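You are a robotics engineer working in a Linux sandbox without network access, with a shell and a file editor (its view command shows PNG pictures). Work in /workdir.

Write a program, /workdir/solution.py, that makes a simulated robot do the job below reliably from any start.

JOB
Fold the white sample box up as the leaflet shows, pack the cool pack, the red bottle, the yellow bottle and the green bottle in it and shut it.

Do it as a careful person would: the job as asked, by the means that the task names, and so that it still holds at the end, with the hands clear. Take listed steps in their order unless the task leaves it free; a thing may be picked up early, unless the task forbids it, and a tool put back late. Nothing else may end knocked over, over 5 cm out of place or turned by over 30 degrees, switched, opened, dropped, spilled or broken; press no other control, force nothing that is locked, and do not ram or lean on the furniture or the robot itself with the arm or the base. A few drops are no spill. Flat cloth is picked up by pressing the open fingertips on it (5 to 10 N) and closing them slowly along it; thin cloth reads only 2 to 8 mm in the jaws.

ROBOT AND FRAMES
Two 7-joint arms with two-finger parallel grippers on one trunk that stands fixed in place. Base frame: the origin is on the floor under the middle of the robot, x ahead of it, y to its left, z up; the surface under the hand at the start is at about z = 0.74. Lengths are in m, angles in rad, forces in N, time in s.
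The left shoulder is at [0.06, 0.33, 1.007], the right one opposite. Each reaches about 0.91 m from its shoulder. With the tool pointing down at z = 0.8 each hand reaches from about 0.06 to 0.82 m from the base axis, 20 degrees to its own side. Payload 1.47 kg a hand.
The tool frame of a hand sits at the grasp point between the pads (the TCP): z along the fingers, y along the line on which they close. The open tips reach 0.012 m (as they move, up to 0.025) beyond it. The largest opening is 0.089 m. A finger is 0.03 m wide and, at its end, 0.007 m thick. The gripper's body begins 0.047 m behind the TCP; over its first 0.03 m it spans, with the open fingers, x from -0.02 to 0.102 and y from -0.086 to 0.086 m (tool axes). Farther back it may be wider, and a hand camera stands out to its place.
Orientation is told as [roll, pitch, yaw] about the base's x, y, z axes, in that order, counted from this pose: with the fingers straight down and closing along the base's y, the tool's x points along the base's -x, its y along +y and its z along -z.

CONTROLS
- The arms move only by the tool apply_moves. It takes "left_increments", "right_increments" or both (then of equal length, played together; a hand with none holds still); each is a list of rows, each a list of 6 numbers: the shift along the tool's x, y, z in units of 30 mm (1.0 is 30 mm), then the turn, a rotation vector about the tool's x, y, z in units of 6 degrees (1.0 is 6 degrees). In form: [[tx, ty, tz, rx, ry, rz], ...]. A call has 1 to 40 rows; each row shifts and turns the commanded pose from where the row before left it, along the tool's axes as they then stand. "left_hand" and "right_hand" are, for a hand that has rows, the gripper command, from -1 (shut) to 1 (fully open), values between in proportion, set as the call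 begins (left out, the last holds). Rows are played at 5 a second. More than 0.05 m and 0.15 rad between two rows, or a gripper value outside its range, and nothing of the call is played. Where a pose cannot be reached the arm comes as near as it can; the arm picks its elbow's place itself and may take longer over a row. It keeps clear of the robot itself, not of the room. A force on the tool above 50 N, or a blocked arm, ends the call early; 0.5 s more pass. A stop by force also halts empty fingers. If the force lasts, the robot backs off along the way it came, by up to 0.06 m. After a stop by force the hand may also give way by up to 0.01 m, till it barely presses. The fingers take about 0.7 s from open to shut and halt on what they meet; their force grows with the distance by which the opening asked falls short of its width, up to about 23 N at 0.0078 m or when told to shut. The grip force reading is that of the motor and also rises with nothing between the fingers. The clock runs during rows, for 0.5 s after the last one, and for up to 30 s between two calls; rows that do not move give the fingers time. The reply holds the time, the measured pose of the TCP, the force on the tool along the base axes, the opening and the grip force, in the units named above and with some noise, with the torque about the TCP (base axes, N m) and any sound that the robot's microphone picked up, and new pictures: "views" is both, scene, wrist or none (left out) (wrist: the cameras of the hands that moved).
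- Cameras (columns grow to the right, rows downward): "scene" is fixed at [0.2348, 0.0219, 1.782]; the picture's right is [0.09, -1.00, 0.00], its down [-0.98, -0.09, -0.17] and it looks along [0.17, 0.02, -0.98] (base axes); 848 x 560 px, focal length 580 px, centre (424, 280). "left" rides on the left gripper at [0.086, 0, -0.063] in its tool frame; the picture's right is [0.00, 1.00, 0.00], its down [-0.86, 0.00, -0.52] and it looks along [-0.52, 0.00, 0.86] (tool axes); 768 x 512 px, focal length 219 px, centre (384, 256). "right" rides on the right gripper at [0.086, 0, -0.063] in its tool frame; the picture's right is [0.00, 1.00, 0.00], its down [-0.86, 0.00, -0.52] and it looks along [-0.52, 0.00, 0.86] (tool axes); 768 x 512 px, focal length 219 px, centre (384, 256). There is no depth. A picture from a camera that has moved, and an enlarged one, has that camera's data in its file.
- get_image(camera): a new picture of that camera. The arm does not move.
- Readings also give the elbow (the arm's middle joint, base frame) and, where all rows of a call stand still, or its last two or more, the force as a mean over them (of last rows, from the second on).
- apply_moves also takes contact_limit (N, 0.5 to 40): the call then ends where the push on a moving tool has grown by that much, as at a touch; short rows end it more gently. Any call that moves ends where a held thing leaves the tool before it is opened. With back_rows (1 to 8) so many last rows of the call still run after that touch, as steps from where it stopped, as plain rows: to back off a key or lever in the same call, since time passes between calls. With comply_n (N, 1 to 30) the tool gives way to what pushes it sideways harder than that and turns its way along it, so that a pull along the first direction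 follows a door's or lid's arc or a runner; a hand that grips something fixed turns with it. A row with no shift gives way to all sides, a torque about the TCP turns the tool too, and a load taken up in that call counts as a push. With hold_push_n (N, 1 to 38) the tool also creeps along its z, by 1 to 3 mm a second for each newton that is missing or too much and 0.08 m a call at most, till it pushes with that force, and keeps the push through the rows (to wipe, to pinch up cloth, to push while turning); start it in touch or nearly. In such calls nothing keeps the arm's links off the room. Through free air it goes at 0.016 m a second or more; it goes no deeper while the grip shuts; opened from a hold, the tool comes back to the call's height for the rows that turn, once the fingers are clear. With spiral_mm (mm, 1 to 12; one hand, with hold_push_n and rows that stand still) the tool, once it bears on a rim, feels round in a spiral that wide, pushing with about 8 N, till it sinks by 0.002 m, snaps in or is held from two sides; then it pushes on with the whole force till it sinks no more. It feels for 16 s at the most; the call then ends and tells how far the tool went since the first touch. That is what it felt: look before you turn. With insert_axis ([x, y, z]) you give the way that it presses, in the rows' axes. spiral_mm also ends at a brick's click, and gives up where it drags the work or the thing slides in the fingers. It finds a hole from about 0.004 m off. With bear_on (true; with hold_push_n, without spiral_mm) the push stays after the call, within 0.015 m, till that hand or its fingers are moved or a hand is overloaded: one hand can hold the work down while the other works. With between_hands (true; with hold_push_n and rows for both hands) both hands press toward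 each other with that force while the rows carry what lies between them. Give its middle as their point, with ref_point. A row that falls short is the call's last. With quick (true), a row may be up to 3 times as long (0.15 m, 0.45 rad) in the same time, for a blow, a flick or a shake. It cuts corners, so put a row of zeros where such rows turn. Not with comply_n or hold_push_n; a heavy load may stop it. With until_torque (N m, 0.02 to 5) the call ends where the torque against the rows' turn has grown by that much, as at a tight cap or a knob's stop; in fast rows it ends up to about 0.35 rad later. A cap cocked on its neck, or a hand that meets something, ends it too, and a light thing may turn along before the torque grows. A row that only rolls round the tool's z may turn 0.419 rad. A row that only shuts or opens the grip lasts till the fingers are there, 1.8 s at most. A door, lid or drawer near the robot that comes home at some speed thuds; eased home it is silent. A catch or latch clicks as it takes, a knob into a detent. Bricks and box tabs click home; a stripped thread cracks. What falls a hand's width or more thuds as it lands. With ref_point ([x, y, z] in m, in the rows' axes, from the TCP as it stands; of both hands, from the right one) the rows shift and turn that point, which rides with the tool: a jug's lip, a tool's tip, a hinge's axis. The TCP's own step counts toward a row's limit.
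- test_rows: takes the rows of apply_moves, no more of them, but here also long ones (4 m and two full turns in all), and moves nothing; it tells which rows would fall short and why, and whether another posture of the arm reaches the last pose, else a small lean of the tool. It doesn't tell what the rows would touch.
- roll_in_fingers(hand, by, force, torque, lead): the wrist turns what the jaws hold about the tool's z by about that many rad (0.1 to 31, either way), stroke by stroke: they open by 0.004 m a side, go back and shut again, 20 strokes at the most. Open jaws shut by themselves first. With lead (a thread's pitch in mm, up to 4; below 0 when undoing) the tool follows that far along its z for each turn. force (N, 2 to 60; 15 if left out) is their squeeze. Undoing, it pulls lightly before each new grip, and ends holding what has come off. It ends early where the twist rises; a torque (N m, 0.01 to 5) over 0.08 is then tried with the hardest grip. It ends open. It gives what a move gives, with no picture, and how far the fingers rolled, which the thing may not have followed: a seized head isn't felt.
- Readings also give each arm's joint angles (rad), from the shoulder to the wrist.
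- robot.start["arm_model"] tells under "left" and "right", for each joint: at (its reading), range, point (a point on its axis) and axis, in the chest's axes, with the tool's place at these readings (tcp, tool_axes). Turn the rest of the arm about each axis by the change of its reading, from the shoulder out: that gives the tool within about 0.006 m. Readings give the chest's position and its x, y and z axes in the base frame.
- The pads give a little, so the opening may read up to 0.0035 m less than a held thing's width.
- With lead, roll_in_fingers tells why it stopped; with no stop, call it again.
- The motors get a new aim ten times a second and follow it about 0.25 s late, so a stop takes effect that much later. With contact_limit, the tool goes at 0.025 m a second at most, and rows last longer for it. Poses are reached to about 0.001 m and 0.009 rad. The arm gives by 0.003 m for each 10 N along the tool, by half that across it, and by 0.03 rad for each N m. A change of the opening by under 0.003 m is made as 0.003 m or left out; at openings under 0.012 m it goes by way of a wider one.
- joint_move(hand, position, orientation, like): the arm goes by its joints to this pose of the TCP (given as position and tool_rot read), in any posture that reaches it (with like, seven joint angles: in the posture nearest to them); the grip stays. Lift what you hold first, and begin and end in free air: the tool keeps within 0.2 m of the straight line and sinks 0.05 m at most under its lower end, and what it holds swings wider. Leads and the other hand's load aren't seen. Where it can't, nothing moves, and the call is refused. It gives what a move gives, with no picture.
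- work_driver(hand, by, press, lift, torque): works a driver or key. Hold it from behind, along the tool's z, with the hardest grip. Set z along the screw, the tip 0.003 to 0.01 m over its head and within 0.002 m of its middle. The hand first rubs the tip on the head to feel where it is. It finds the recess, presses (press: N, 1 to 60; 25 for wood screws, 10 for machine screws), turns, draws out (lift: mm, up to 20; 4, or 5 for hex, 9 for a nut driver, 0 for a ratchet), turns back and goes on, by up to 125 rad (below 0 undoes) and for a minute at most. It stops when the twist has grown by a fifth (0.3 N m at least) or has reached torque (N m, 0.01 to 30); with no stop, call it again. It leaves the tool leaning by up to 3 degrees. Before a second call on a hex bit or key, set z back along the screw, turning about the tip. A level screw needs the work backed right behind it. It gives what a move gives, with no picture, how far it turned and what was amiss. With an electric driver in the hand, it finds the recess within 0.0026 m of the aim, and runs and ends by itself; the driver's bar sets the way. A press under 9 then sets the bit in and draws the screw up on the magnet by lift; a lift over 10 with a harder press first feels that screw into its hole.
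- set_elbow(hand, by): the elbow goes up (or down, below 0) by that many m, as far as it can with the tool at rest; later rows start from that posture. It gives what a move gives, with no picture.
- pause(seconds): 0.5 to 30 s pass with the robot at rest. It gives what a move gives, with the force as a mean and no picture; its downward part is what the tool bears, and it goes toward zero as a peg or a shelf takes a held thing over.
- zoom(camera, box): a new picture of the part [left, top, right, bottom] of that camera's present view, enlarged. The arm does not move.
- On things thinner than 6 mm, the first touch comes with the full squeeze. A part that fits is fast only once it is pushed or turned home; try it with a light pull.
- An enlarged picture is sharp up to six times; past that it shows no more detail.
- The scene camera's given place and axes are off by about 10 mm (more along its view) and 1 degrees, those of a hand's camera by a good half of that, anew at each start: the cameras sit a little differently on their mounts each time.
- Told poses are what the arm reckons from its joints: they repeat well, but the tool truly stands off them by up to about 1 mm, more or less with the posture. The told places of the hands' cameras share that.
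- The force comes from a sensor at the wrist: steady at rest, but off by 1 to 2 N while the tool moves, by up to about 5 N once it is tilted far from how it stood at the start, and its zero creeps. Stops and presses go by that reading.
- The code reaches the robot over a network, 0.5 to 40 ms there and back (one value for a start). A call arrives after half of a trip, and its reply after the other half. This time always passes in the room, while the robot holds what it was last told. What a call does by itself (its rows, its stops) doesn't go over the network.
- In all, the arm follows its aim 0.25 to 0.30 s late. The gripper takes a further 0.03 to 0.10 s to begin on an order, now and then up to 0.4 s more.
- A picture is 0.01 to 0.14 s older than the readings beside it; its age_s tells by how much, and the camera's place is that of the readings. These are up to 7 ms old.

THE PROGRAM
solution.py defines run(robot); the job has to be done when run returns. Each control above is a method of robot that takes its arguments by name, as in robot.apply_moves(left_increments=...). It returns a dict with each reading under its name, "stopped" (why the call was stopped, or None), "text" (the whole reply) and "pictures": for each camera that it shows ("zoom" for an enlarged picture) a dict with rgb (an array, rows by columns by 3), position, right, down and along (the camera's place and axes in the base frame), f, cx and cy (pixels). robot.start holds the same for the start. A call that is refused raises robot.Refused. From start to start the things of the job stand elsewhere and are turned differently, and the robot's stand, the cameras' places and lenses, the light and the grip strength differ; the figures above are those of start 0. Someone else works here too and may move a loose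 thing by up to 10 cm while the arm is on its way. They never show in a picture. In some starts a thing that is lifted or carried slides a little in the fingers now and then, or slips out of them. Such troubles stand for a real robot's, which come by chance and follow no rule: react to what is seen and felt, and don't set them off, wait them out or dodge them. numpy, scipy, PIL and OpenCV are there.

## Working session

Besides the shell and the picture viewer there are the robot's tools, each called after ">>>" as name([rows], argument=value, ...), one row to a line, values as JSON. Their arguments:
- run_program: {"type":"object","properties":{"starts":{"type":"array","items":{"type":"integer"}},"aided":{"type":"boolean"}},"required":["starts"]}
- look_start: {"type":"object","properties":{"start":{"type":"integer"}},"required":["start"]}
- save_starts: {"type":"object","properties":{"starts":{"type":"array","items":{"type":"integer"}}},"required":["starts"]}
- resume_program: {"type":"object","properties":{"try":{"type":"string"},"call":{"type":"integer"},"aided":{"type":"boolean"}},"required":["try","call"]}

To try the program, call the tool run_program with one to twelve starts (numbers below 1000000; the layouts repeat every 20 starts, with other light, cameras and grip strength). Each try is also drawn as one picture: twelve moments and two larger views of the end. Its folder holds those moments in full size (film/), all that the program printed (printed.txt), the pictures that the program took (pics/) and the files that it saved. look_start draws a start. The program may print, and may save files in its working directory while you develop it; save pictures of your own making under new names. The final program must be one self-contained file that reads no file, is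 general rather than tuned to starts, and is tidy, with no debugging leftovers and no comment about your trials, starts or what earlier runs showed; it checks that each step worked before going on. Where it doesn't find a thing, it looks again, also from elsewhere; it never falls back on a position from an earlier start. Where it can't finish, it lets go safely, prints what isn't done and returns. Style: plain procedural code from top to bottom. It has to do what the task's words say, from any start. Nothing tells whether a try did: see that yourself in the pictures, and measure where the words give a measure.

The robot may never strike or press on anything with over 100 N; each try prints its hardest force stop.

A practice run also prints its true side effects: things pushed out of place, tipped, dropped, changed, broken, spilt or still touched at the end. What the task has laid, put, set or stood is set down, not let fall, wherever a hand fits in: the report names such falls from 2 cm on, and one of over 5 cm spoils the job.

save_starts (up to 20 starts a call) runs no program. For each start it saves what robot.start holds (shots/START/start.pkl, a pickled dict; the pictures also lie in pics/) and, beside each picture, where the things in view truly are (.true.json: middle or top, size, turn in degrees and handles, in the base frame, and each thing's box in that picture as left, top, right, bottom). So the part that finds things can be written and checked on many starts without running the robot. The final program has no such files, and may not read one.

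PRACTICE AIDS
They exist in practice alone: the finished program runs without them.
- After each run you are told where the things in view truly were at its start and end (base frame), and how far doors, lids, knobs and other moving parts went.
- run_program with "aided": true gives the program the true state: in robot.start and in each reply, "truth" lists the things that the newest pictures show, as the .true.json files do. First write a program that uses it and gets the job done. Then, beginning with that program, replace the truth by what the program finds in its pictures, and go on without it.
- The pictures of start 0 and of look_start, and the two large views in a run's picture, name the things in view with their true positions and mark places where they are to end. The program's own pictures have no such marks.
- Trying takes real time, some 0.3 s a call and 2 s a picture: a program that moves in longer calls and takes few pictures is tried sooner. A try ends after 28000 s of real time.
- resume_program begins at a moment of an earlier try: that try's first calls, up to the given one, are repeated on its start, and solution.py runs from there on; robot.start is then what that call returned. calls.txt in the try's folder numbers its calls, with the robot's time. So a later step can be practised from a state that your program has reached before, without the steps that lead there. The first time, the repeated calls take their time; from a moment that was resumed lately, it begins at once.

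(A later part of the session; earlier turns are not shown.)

```bash
cd /workdir; cat dev/ops.py; cat dev/e7.py
```

```text
UP = np.array([0, 0, 1.0]); EX = np.array([1.0, 0, 0]); EY = np.array([0, 1.0, 0])
GIVE = np.array([0.9, 0.78, 1.05, 1.25, 0.8, 1.2, 1.0])*1e-3
def unit(v): v = np.array(v, float); return v/np.linalg.norm(v)
def axrot(a, d): return Rot.from_rotvec(unit(a)*np.radians(d)).as_matrix()
def cs(d): return np.cos(np.radians(d)), np.sin(np.radians(d))
def mv(h, w, **kw): return go(**{h: w}, **kw)
def grip(h, gap, hold=4, **kw): return go(**{h[0]+'g': gcmd(gap)}, hold=hold, **kw)
def other(h): return 'left' if h == 'right' else 'right'
def look(tag='', cam='scene', name=None):
    pic(cam, name); print(tag, end=' '); ang()
def comp(h):
    """mm of give for each N on the tip, box axes"""
    p, R, P, A = Arm(G.start0, h).fk(np.array(G.last[h+'_joint angles']))
    J = np.cross(A, p + R[:, 2]*0.024 - P).T
    return G.Rb.T @ (1000*(J*GIVE) @ J.T + 0.19*np.eye(3) + 0.08*np.outer(R[:, 2], R[:, 2])) @ G.Rb
def shift(h, d):
    p, R = G.cmd[h]; return (p + G.Rb @ np.array(d, float)/1000, R)
def press(h, xy, R, force=25, z=3.4):
    low = 15*abs(R[2, 0]) + 7*abs(R[2, 1])
    t = np.array([*xy, z+low-2.9]) if low > 2 else np.array([*xy, z])
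    mv(h, BP(t+UP*8, R), step=0.02)
    mv(h, [BP(t, R), BP(t - comp(h) @ UP*force, R)], step=0.004, hold=2)
    for i in range(3):
        print('press', h, tipnow(h).round(1), F(h).round(1))
        e = F(h) - UP*force
        if np.linalg.norm(e) < 3.5: break
        mv(h, shift(h, comp(h) @ e), hold=2)
def rise(h, dz=100): mv(h, shift(h, UP*dz))
def lift(h, R, hinge, out, L, force, tan, upto, half=7, gap=0.0, stops=(20,)):
    hinge = np.array(hinge, float); out = np.array(out, float)
    e = hinge + out*(L+half); e[2] = 0
    mv(h, [BP(e+out*8+UP*12, R, gap=gap), BP(e+out*8+UP*3, R, gap=gap)], step=0.02)
    mv(h, BP(e+out*6-UP*0.3, R, gap=gap), step=0.002, hold=2); z0 = tipnow(h)[2]
    print('table', tipnow(h).round(1), F(h).round(1))
    C = comp(h); want = out*force + UP*1.0
    mv(h, [BP(e+UP*0.2, R, gap=gap), BP(e+UP*z0 - C @ want, R, gap=gap)], step=0.003, hold=2)
    for i in range(3):
        d = F(h) - want; print('  pre', tipnow(h).round(1), F(h).round(1))
        if abs(d @ out) < 0.15*force and abs(d[2]) < 2: break
        mv(h, shift(h, C @ d), hold=2)
    t0 = tipnow(h); c0 = 1000*G.Rb.T @ (G.cmd[h][0] + G.cmd[h][1][:, 2]*tipz(gap) - G.c) + C @ F(h)
    def at(a):
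        c, s = cs(a); er = out*c + UP*s; et = UP*c - out*s
        return BP(c0 + L*(er-out) - 1.5*(et-UP) - C @ (er*force - et*tan*min(1, a/13)), R, gap=gap), er, et
    a0 = 0
    for a in (*stops, upto):
        mv(h, [at(b)[0] for b in np.arange(a0+2.5, a+0.1, 2.5)], step=0.01, hold=2); a0 = a
        _, er, et = at(a); d = tipnow(h) - t0 + out*L
        print('  a', a, 'meas %.1f r %.1f rad %.1f tan %.1f' % (np.degrees(np.arctan2(d[2], d @ out)), np.linalg.norm(d), F(h) @ er, -F(h) @ et))
    t = tipnow(h)
    mv(h, [BP(t+out*8+UP*3, R, gap=gap), BP(e+out*12+UP*(t[2]+3), R, gap=gap)], step=0.015)
def holdR(h): return frame([0.12, 0, -1], [0, 1, 0]) if h == 'left' else frame([-0.45, 0.1, -1], [0, 1, 0])
def side(s, w):
    h = other(w); out = np.array([s, 0, 0.0])
    RH = holdR(h); RW = frame([0, 0, -1], [0, 1, 0]); hx = -45 if s > 0 else 25
    go(**{h: BP([hx, 0, 70], RH), w: BP([160*s, 0, 70], RW)})
    press(h, [hx, 0], RH, 32)
    lift(w, RW, [96.5*s, 0, 1.5], out, 43, 11, 4.5, 50)
    def at(th, r=32):
        c, sn = cs(th)
        if th < 90: return BP([s*(96.5+43*c+1.5*sn+7), 0, min(r, 43*sn-9)], RW)
        return BP([s*(96.5+r*c+1.5*sn+7), 0, 1.5+r*sn-1.5*c], RW)
    mv(w, BP([155*s, 0, 5], RW))
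    mv(w, [at(t) for t in range(20, 151, 10)], step=0.012, hold=2); rep('top')
    go(**{w: [BP([105*s, 0, 55], RW), BP([130*s, 0, 70], RW)], h: [G.cmd[h], BP([hx, 0, 70], RH)]}); look('free')
def ear(s, t, w, phi=70, top=165, hxy=None):
    """s: +1 right, t: -1 front / +1 back"""
    h = other(w); hxy = hxy or [-50 if s > 0 else 30, -30*t]
    RH = holdR(h)
    c, sn = cs(phi); u = np.array([s*c, 0, sn]); n = np.array([-s*sn, 0, c])
    o = np.array([96.5*s, 65.8*t, 1.5]) + 12*u
    RW = frame(-u, [0, 1, 0])
    def at(a, r=38, gap=0):
        c, sn = cs(a); d = c*t*EY + sn*n; m = -sn*t*EY + c*n
        reach = 7*abs(m @ RW[:, 1]) + 15*abs(m @ RW[:, 0])
        corner = -7*np.sign(m @ RW[:, 1])*RW[:, 1] - 15*np.clip(4*(m @ RW[:, 0]), -1, 1)*RW[:, 0]
        return BP(o + r*d - m*(1.5+gap) + corner, RW)
    p, R = at(0, gap=12)
    go(**{h: BP([*hxy, 70], RH), w: (p+[0, 0, 0.055], R)})
    press(h, hxy, RH, 12)
    mv(w, [at(0, gap=12)]+[at(b) for b in np.arange(0, top+1, 15)], step=0.012, hold=2); rep('top'); look('held')
    p, R = at(top-75)
    mv(w, [at(top-25), at(top-50), at(top-75), (p + [0, 0, 0.06], R)]); rise(h, 70); look('free')

def drag(h, c1, yaw1, force=8):
    R = frame([0, 0, -1], [0, 1, 0]); g = 0.0888
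    mv(h, BP([0, 20, 40], R, gap=g)); mv(h, BP([0, 20, 8], R, gap=g))
    d = comp(h) @ UP*force
    mv(h, BP(np.array([0, 20, 3.4])-d, R, gap=g), step=0.004, hold=2); rep('drag press')
    c0 = G.c.copy(); y0 = G.T['box']['yaw']; W = []
    for k in np.linspace(0, 1, 12)[1:]:
        G.c = c0 + k*(np.array([*c1, 0.74])-c0); G.Rb = rz(y0+k*(yaw1-y0)); W.append(BP(np.array([0, 20, 3.4])-d, R, gap=g))
    mv(h, W, step=0.008, turn=0.05, hold=2); rep('dragged'); rise(h, 60); look('dragged')
def run(robot):
    init(robot); setbox()
    RR = frame([0, 0, -1], [0, 1, 0])
    jmove('left', BP([0, 20, 120], RR))
    drag('left', [0.46, 0.27], -75); setbox()
    mv('left', BP([-60, 0, 120], RR))
    jmove('right', BP([170, 0, 120], RR))
    go(lg=-1, rg=-1, hold=3)
    side(1, 'right'); setbox()
    side(-1, 'left'); setbox()
    ear(-1, -1, 'left'); setbox()
    ear(1, -1, 'right'); setbox()
    print(G.n)
```

```bash
cd /workdir; ls runs/013_start13 runs/013_start13/pics runs/004_start6 runs/002_start7 runs/003_start7 runs/006_start8| head -120; python3 -c "
import json,glob
t=json.load(open(glob.glob('shots/0/pics/*scene*.true.json')[0]))
for x in (t if isinstance(t,list) else t['things']): print(x)
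"
```

```text
runs/002_start7:
calls.txt
film
film.png
pics
printed.txt
solution.py
z0.png
z1.png
z2.png
z3.png
z4.png
z5.png
z6.png
z7.png

runs/003_start7:
calls.txt
film
film.png
pics
printed.txt
solution.py
z0.png
z1.png
z10.png
z2.png
z3.png
z4.png
z5.png
z6.png
z7.png
z8.png
z9.png

runs/004_start6:
calls.txt
film
film.png
g0.pkl
g0.png
g1.pkl
g1.png
g2.pkl
g2.png
g3.pkl
g3.png
g4.pkl
g4.png
g5.pkl
g5.png
pics
printed.txt
solution.py
top.pkl
top.png
z0.pkl
z0.png
z1.pkl
z1.png
z2.pkl
z2.png
z3.pkl
z3.png
z4.pkl
z4.png
z5.pkl
z5.png

runs/006_start8:
a0.pkl
a0.png
a0_pose.pkl
a1.pkl
a1.png
a1_pose.pkl
a2.pkl
a2.png
a2_pose.pkl
a3.pkl
a3.png
a3_pose.pkl
a4.pkl
a4.png
a4_pose.pkl
a5.pkl
a5.png
a5_pose.pkl
b0.pkl
b0.png
b0_pose.pkl
b1.pkl
b1.png
b1_pose.pkl
b2.pkl
b2.png
b2_pose.pkl
calls.txt
film
film.png
pics
printed.txt
solution.py

runs/013_start13:
calls.txt
film
film.png
log.txt
pics
printed.txt
solution.py

runs/013_start13/pics:
052_scene.json
052_scene.png
053_scene.json
053_scene.png
079_scene.json
079_scene.png
{'name': 'white sample box', 'centre': [0.364, 0.216, 0.741], 'size': [0.193, 0.138, 0.003], 'yaw': -48.0, 'tilt': 0, 'foot_top_z': [0.74, 0.743], 'box': [259, 235, 390, 359]}
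{'name': 'cool pack', 'centre': [0.483, -0.037, 0.758], 'size': [0.048, 0.1, 0.02], 'yaw': 62.0, 'tilt': 0, 'foot_top_z': [0.748, 0.768], 'box': [444, 215, 493, 272]}
{'name': 'white sample box inside', 'top': [0.365, 0.217, 0.743], 'size': [0.166, 0.101], 'yaw': -48.0}
{'name': 'red bottle', 'centre': [0.482, -0.166, 0.763], 'size': [0.083, 0.03, 0.03], 'yaw': 62.0, 'tilt': 0, 'foot_top_z': [0.748, 0.778], 'box': [517, 236, 562, 269]}
{'name': 'yellow bottle', 'centre': [0.429, -0.137, 0.763], 'size': [0.083, 0.03, 0.03], 'yaw': 62.0, 'tilt': 0, 'foot_top_z': [0.748, 0.778], 'box': [499, 259, 546, 296]}
{'name': 'green bottle', 'centre': [0.376, -0.109, 0.763], 'size': [0.083, 0.03, 0.03], 'yaw': 62.0, 'tilt': 0, 'foot_top_z': [0.748, 0.778], 'box': [481, 286, 528, 323]}
{'name': 'white sample board', 'centre': [0.454, -0.09, 0.744], 'size': [0.22, 0.17, 0.008], 'yaw': 62.0, 'tilt': 0, 'foot_top_z': [0.74, 0.748], 'box': [421, 194, 570, 334]}
{'name': 'white sample box back wall', 'centre': [0.431, 0.277, 0.741], 'moves': 'turns', 'axis': [0.67, -0.74, 0.0], 'pivot': [0.415, 0.262, 0.741], 'now': -0.0, 'shut_open': [90.0, 0.0], 'box': [246, 217, 345, 297]}
{'name': 'white sample box right front ear', 'centre': [0.375, 0.066, 0.741], 'handles': [[0.356, 0.055, 0.741]], 'moves': 'turns', 'axis': [-0.67, 0.74, 0.0], 'pivot': [0.395, 0.083, 0.741], 'now': -0.0, 'shut_open': [90.0, 0.0], 'box': [390, 280, 421, 316]}
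{'name': 'white sample box left side', 'centre': [0.285, 0.303, 0.741], 'moves': 'turns', 'axis': [0.74, 0.67, 0.0], 'pivot': [0.299, 0.287, 0.741], 'now': 0.0, 'shut_open': [90.0, 0.0], 'box': [241, 299, 302, 372]}
{'name': 'white sample box right side', 'centre': [0.444, 0.128, 0.741], 'moves': 'turns', 'axis': [-0.74, -0.67, 0.0], 'pivot': [0.429, 0.144, 0.741], 'now': 0.0, 'shut_open': [90.0, 0.0], 'box': [347, 223, 408, 293]}
{'name': 'white sample box left back ear', 'centre': [0.352, 0.363, 0.741], 'handles': [[0.371, 0.369, 0.741]], 'moves': 'turns', 'axis': [0.67, -0.74, 0.0], 'pivot': [0.333, 0.348, 0.741], 'now': 0.0, 'shut_open': [90.0, 0.0], 'box': [237, 278, 259, 312]}
{'name': 'white sample box right back ear', 'centre': [0.51, 0.189, 0.741], 'handles': [[0.521, 0.204, 0.741]], 'moves': 'turns', 'axis': [0.67, -0.74, 0.0], 'pivot': [0.493, 0.172, 0.741], 'now': 0.0, 'shut_open': [90.0, 0.0], 'box': [333, 206, 364, 235]}
{'name': 'white sample box front wall', 'centre': [0.297, 0.155, 0.741], 'moves': 'turns', 'axis': [-0.67, 0.74, 0.0], 'pivot': [0.313, 0.169, 0.741], 'now': -0.0, 'shut_open': [90.0, 0.0], 'box': [303, 294, 404, 379]}
{'name': 'white sample box lid', 'centre': [0.495, 0.334, 0.741], 'moves': 'turns', 'axis': [0.67, -0.74, 0.0], 'pivot': [0.447, 0.291, 0.741], 'now': 0.0, 'shut_open': [90.0, 0.0], 'box': [228, 166, 330, 277]}
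{'name': 'white sample box wall top', 'centre': [0.278, 0.138, 0.741], 'moves': 'turns', 'axis': [-0.67, 0.74, 0.0], 'pivot': [0.281, 0.14, 0.741], 'now': -0.0, 'shut_open': [90.0, 0.0], 'box': [318, 314, 405, 380]}
```

View /workdir/start0/pics/000_scene.png

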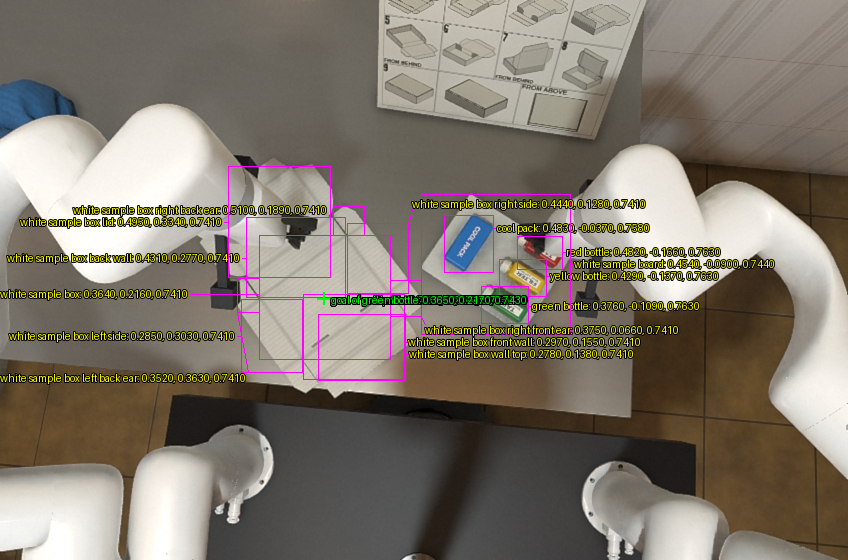

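```bash
cd /workdir; cat dev/mont.py; python3 -c "
from PIL import Image
import glob
for f in sorted(glob.glob('runs/003_start7/z*.png')): print(f, Image.open(f).size)
"; python3 dev/mont.py 3 600 runs/003_start7/z{0,1,2,3,4,5,6,7,8,9,10}.png; tail -60 runs/013_start13/printed.txt
```

```text
import sys
from PIL import Image
cols=int(sys.argv[1]); w=int(sys.argv[2]); fs=sys.argv[3:]
ims=[Image.open(f).convert('RGB') for f in fs]
h=int(w*ims[0].height/ims[0].width)
W=Image.new('RGB',(cols*w,h*((len(fs)+cols-1)//cols)))
for i,im in enumerate(ims): W.paste(im.resize((w,h),Image.LANCZOS),((i%cols)*w,(i//cols)*h))
W.save('/tmp/m.png')
runs/003_start7/z0.png (848, 560)
runs/003_start7/z1.png (848, 560)
runs/003_start7/z10.png (848, 560)
runs/003_start7/z2.png (848, 560)
runs/003_start7/z3.png (848, 560)
runs/003_start7/z4.png (848, 560)
runs/003_start7/z5.png (848, 560)
runs/003_start7/z6.png (848, 560)
runs/003_start7/z7.png (848, 560)
runs/003_start7/z8.png (848, 560)
runs/003_start7/z9.png (848, 560)
press left [-20.2  -0.2   3.4] [ 0.4 -6.7 19.4]
press left [-20.3  -0.1   3.3] [ 2.3 -4.9 25.9]
press left [-20.3  -0.1   3.2] [ 1.1 -3.3 27.4]
short left 0.0127 [0.168, 0.148, 0.028, 2.552, 0.719, 0.654, -0.833]
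table [154.3  -0.4   0.4] [ 1.3 -0.7  2.7]
  a -0.2 r 41.3 rad 9.7 tan -7.1 [-3.8 -0.1 -0.7]
  a 0.3 r 41.4 rad 6.8 tan 0.5 [-4.7 -0.1  3.7]
  a 5.4 r 40.4 rad 9.7 tan 1.5 [-6.5  0.   4.5]
  a 10.4 r 39.7 rad 10.6 tan 3.0 [-7.4 -0.1  5.3]
  a 16.7 r 39.0 rad 10.9 tan 4.6 [-7.8 -0.1  5.3]
  a 24.2 r 38.6 rad 11.2 tan 4.9 [-8.2 -0.3  4.5]
  a 32.1 r 38.0 rad 13.6 tan 5.2 [-8.1 -0.2  3.7]
  a 41.3 r 38.4 rad 12.6 tan 5.4 [-7.3 -0.3  2.4]
  a 53.4 r 38.4 rad 13.0 tan 5.6 [-4.8 -0.4  0.2]
top L [-22.8   0.1   3.5] [-4.04 -0.69 24.68] R [78.5  0.3 20.2] [ 7.66 -0.19  6.99]
held     {'left side': 71.0, 'right side': 139.7, 'right back ear': -10.3, 'right front ear': -10.3} [-2.  0.  1.] -113.0 0
free     {'left side': 71.0, 'right side': 71.0} [-1. -3.  2.] -113.0 0
press left [-35.2  20.2   4.3] [-0.2 -2.4  8.6]
press left [-35.3  20.1   4. ] [ 1.  -2.4 12.9]
press left [-35.3  20.2   3.9] [ 0.4 -2.2 14.9]
short right 0.0238 [1.098, 0.216, 0.04, 2.548, -0.232, -0.019, 1.77]
a 45 L [-35.4  20.4   3.9] [ 0.45 -2.08 14.7 ] R [ 80.8 -99.2  21.3] [ 0.73 -0.96  0.04]
a 90 L [-35.4  20.4   3.9] [ 0.41 -2.   14.7 ] R [ 64.7 -74.9  27.7] [ 0.19 -1.26  0.26]
a 120 L [-35.5  20.5   3.9] [ 0.45 -1.87 14.62] R [ 65.6 -55.2  26.9] [-0.15 -1.    0.95]
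a 140 L [-35.5  20.5   3.9] [ 0.41 -1.84 14.64] R [ 71.5 -42.9  24.8] [-0.03 -0.92  0.4 ]
held     {'left side': 71.0, 'right side': 62.6, 'right front ear': 144.8} [-0.  1.  1.] -113.0 0
a 165 L [-35.5  20.5   3.9] [ 0.4  -1.46 14.6 ] R [ 76.5 -37.4  23.2] [-0.28 -0.88  0.3 ]
held     {'left side': 71.0, 'right side': 60.3, 'right front ear': 154.8} [-0.  1.  1.] -113.0 0
free     {'left side': 71.0, 'right side': 60.3, 'right front ear': 83.9} [0. 0. 2.] -113.0 0
```

View /tmp/m.png

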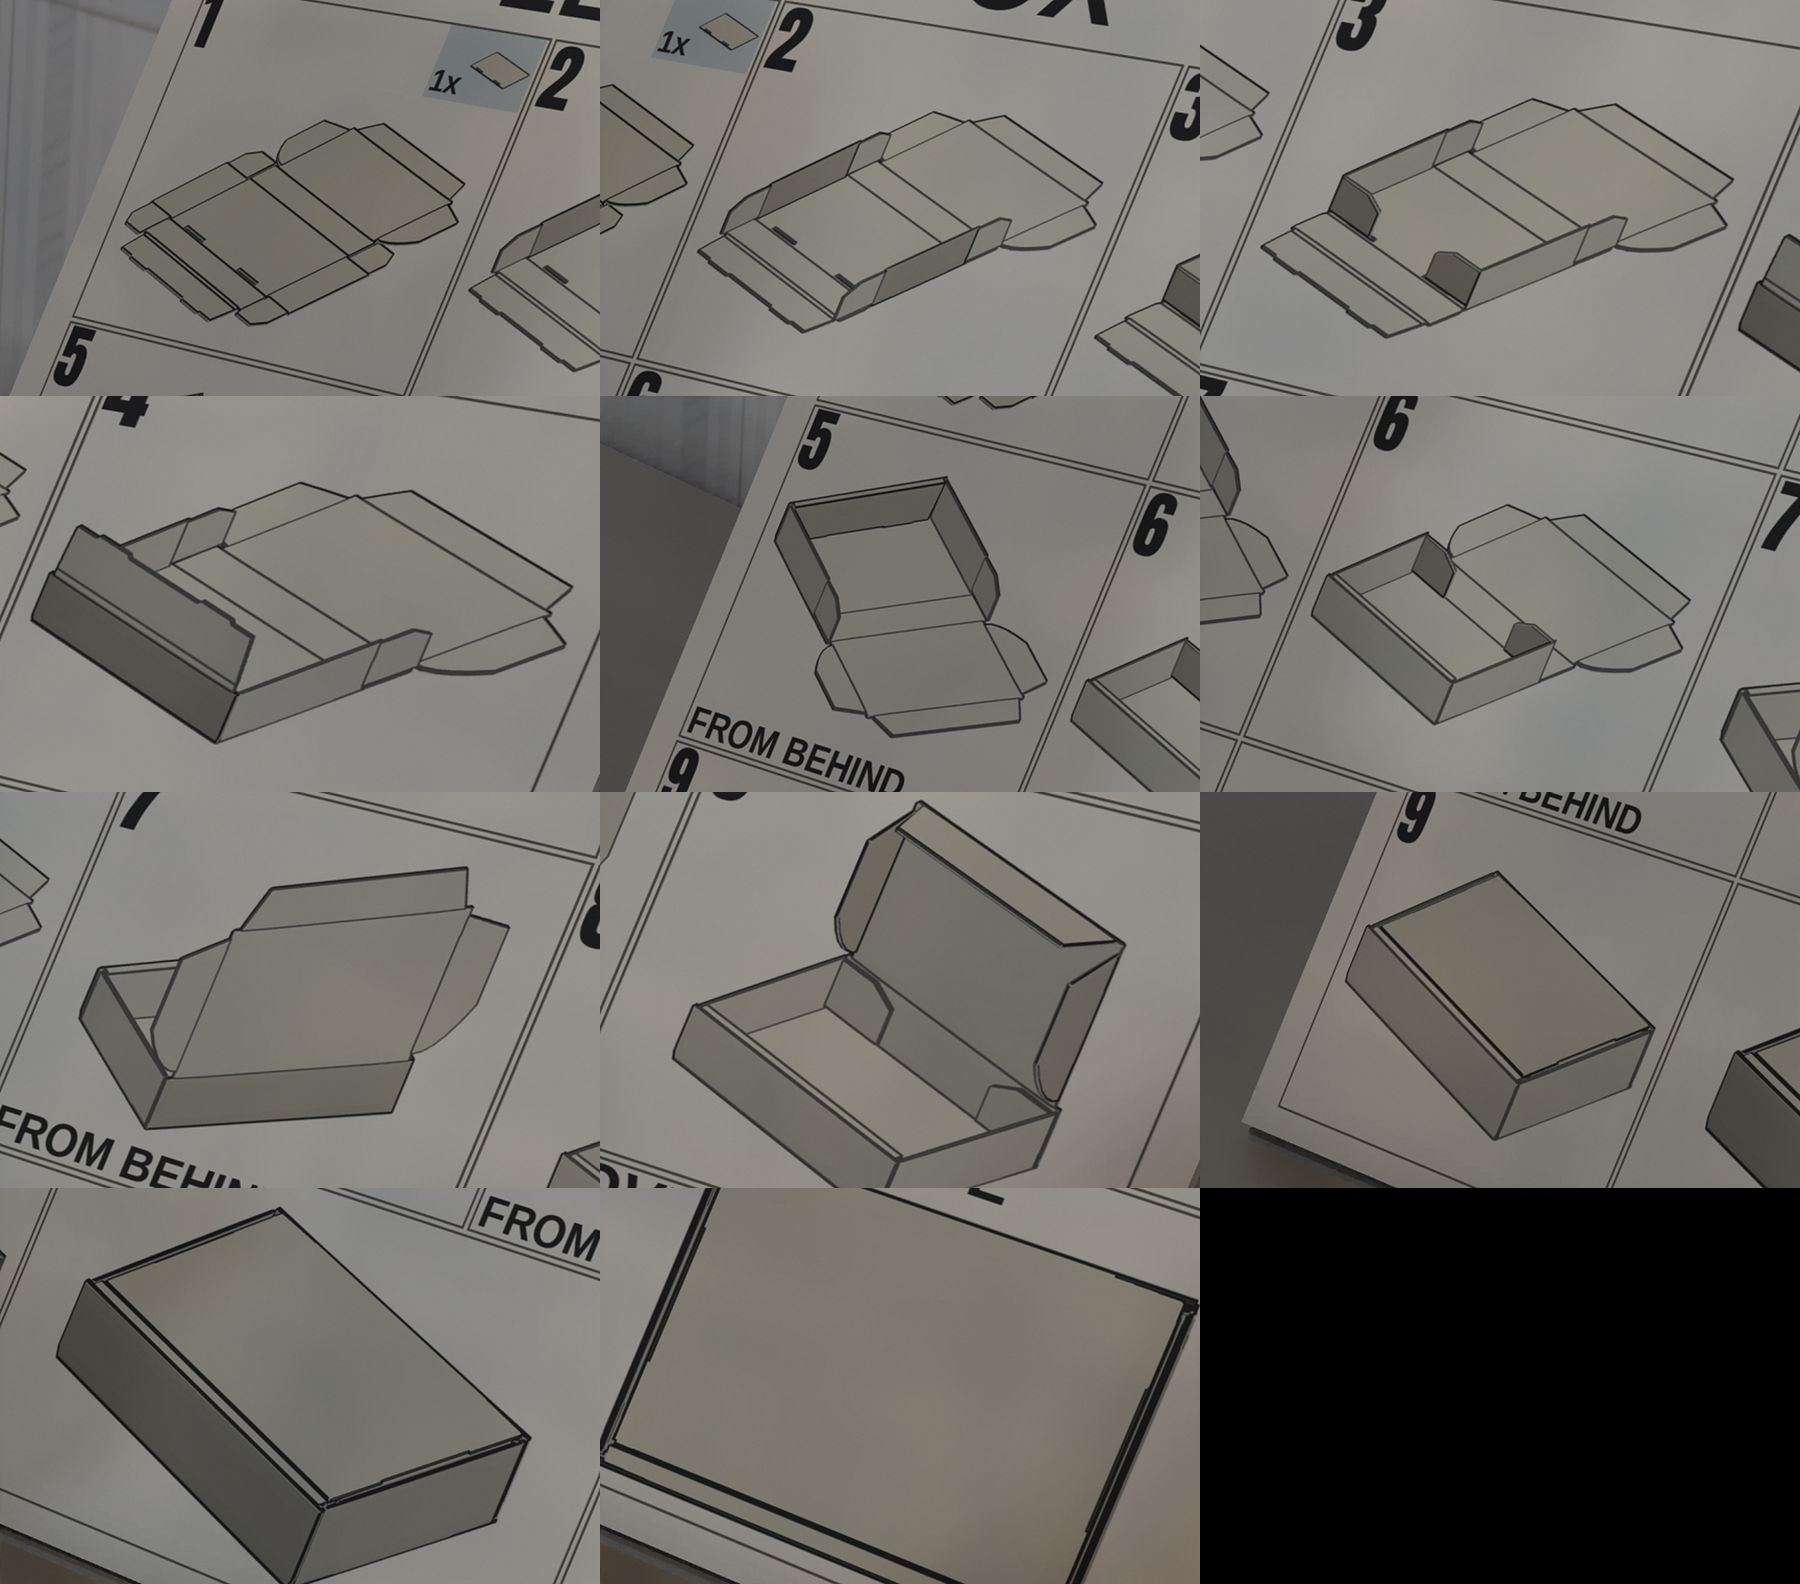

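```bash
cd /workdir; cat dev/ortho.py; python3 - <<'E'
import json,glob
for s in range(20):
    d={}
    for f in glob.glob(f'shots/{s}/pics/*.true.json'):
        for x in json.load(open(f)): d[x['name']]=x
    print(s,[ (k,v.get('centre',v.get('top')),v.get('size'),v.get('yaw')) for k,v in d.items() if not k.startswith('white sample box') and 'bottle' not in k and 'cool' not in k])
E
```

```text
import numpy as np,pickle,cv2,json
from PIL import Image
def ortho(P,s=330):
    xs=np.arange(1.1,0.0,-1/s); ys=np.arange(0.9,-0.5,-1/s)
    Y,X=np.meshgrid(ys,xs); W=np.stack([X,Y,0*X+0.74],-1)
    d=W-P['position']; z=d@P['along']
    u=P['cx']+P['f']*(d@P['right'])/z; v=P['cy']+P['f']*(d@P['down'])/z
    u[z<0.01]=-9
    return cv2.remap(P['rgb'],u.astype('f4'),v.astype('f4'),cv2.INTER_LINEAR)
out=[]
for i in range(20):
    s=pickle.load(open(f'shots/{i}/start.pkl','rb'))
    o=ortho(s['pictures']['left']).copy()
    o=(255*(o/255.)**0.7).astype('u1')
    for x in (0.2,0.4,0.6,0.8): o[int((1.1-x)*330),::4]=(255,0,0)
    for y in (-0.2,0,0.2,0.4,0.6): o[::4,int((0.9-y)*330)]=(255,0,0) if y else (0,0,255)
    cv2.putText(o,str(i),(5,25),0,0.9,(0,255,0),2)
    out.append(o)
Image.fromarray(np.vstack([np.hstack(out[r*4:r*4+4]) for r in range(5)])).save('/tmp/m.png')Traceback (most recent call last):
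  File "<stdin>", line 5, in <module>
TypeError: string indices must be integers, not 'str'
```

```bash
cd /workdir; python3 - <<'E'
import json,glob
for s in range(20):
    d={}
    for f in glob.glob(f'shots/{s}/pics/*.true.json'):
        for x in json.load(open(f))['things']: d[x['name']]=x
    print(s,[ (k,v.get('centre',v.get('top'))[:2],v.get('yaw')) for k,v in d.items() if not k.startswith('white sample box') and 'bottle' not in k and 'cool' not in k])
E
python3 dev/ortho.py
```

```text
0 [('white sample board', [0.454, -0.09], 62.0)]
1 [('white sample board', [0.428, -0.122], 27.0)]
2 [('white sample board', [0.563, -0.04], 109.0)]
3 [('white sample board', [0.483, -0.142], -6.0)]
4 [('white sample board', [0.438, -0.086], 44.0)]
5 [('white sample board', [0.51, -0.048], -177.0)]
6 [('white sample board', [0.497, -0.24], -68.0)]
7 [('white sample board', [0.446, -0.135], -127.0)]
8 [('white sample board', [0.466, -0.144], 134.0)]
9 [('white sample board', [0.415, -0.081], 73.0), ('box leaflet', [0.785, -0.03], -89.0)]
10 [('white sample board', [0.473, -0.106], 77.0), ('box leaflet', [0.817, -0.087], -84.0)]
11 [('white sample board', [0.435, 0.0], 177.0)]
12 [('white sample board', [0.479, -0.065], -77.0)]
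13 [('white sample board', [0.416, -0.163], 43.0)]
14 [('white sample board', [0.365, -0.128], 6.0)]
15 [('white sample board', [0.541, -0.167], 49.0)]
16 [('white sample board', [0.473, -0.148], -136.0), ('box leaflet', [0.864, -0.092], -90.0)]
17 [('white sample board', [0.52, -0.196], 82.0)]
18 [('white sample board', [0.457, -0.029], -34.0), ('box leaflet', [0.78, 0.051], -103.0)]
19 [('white sample board', [0.609, -0.093], 2.0)]
```

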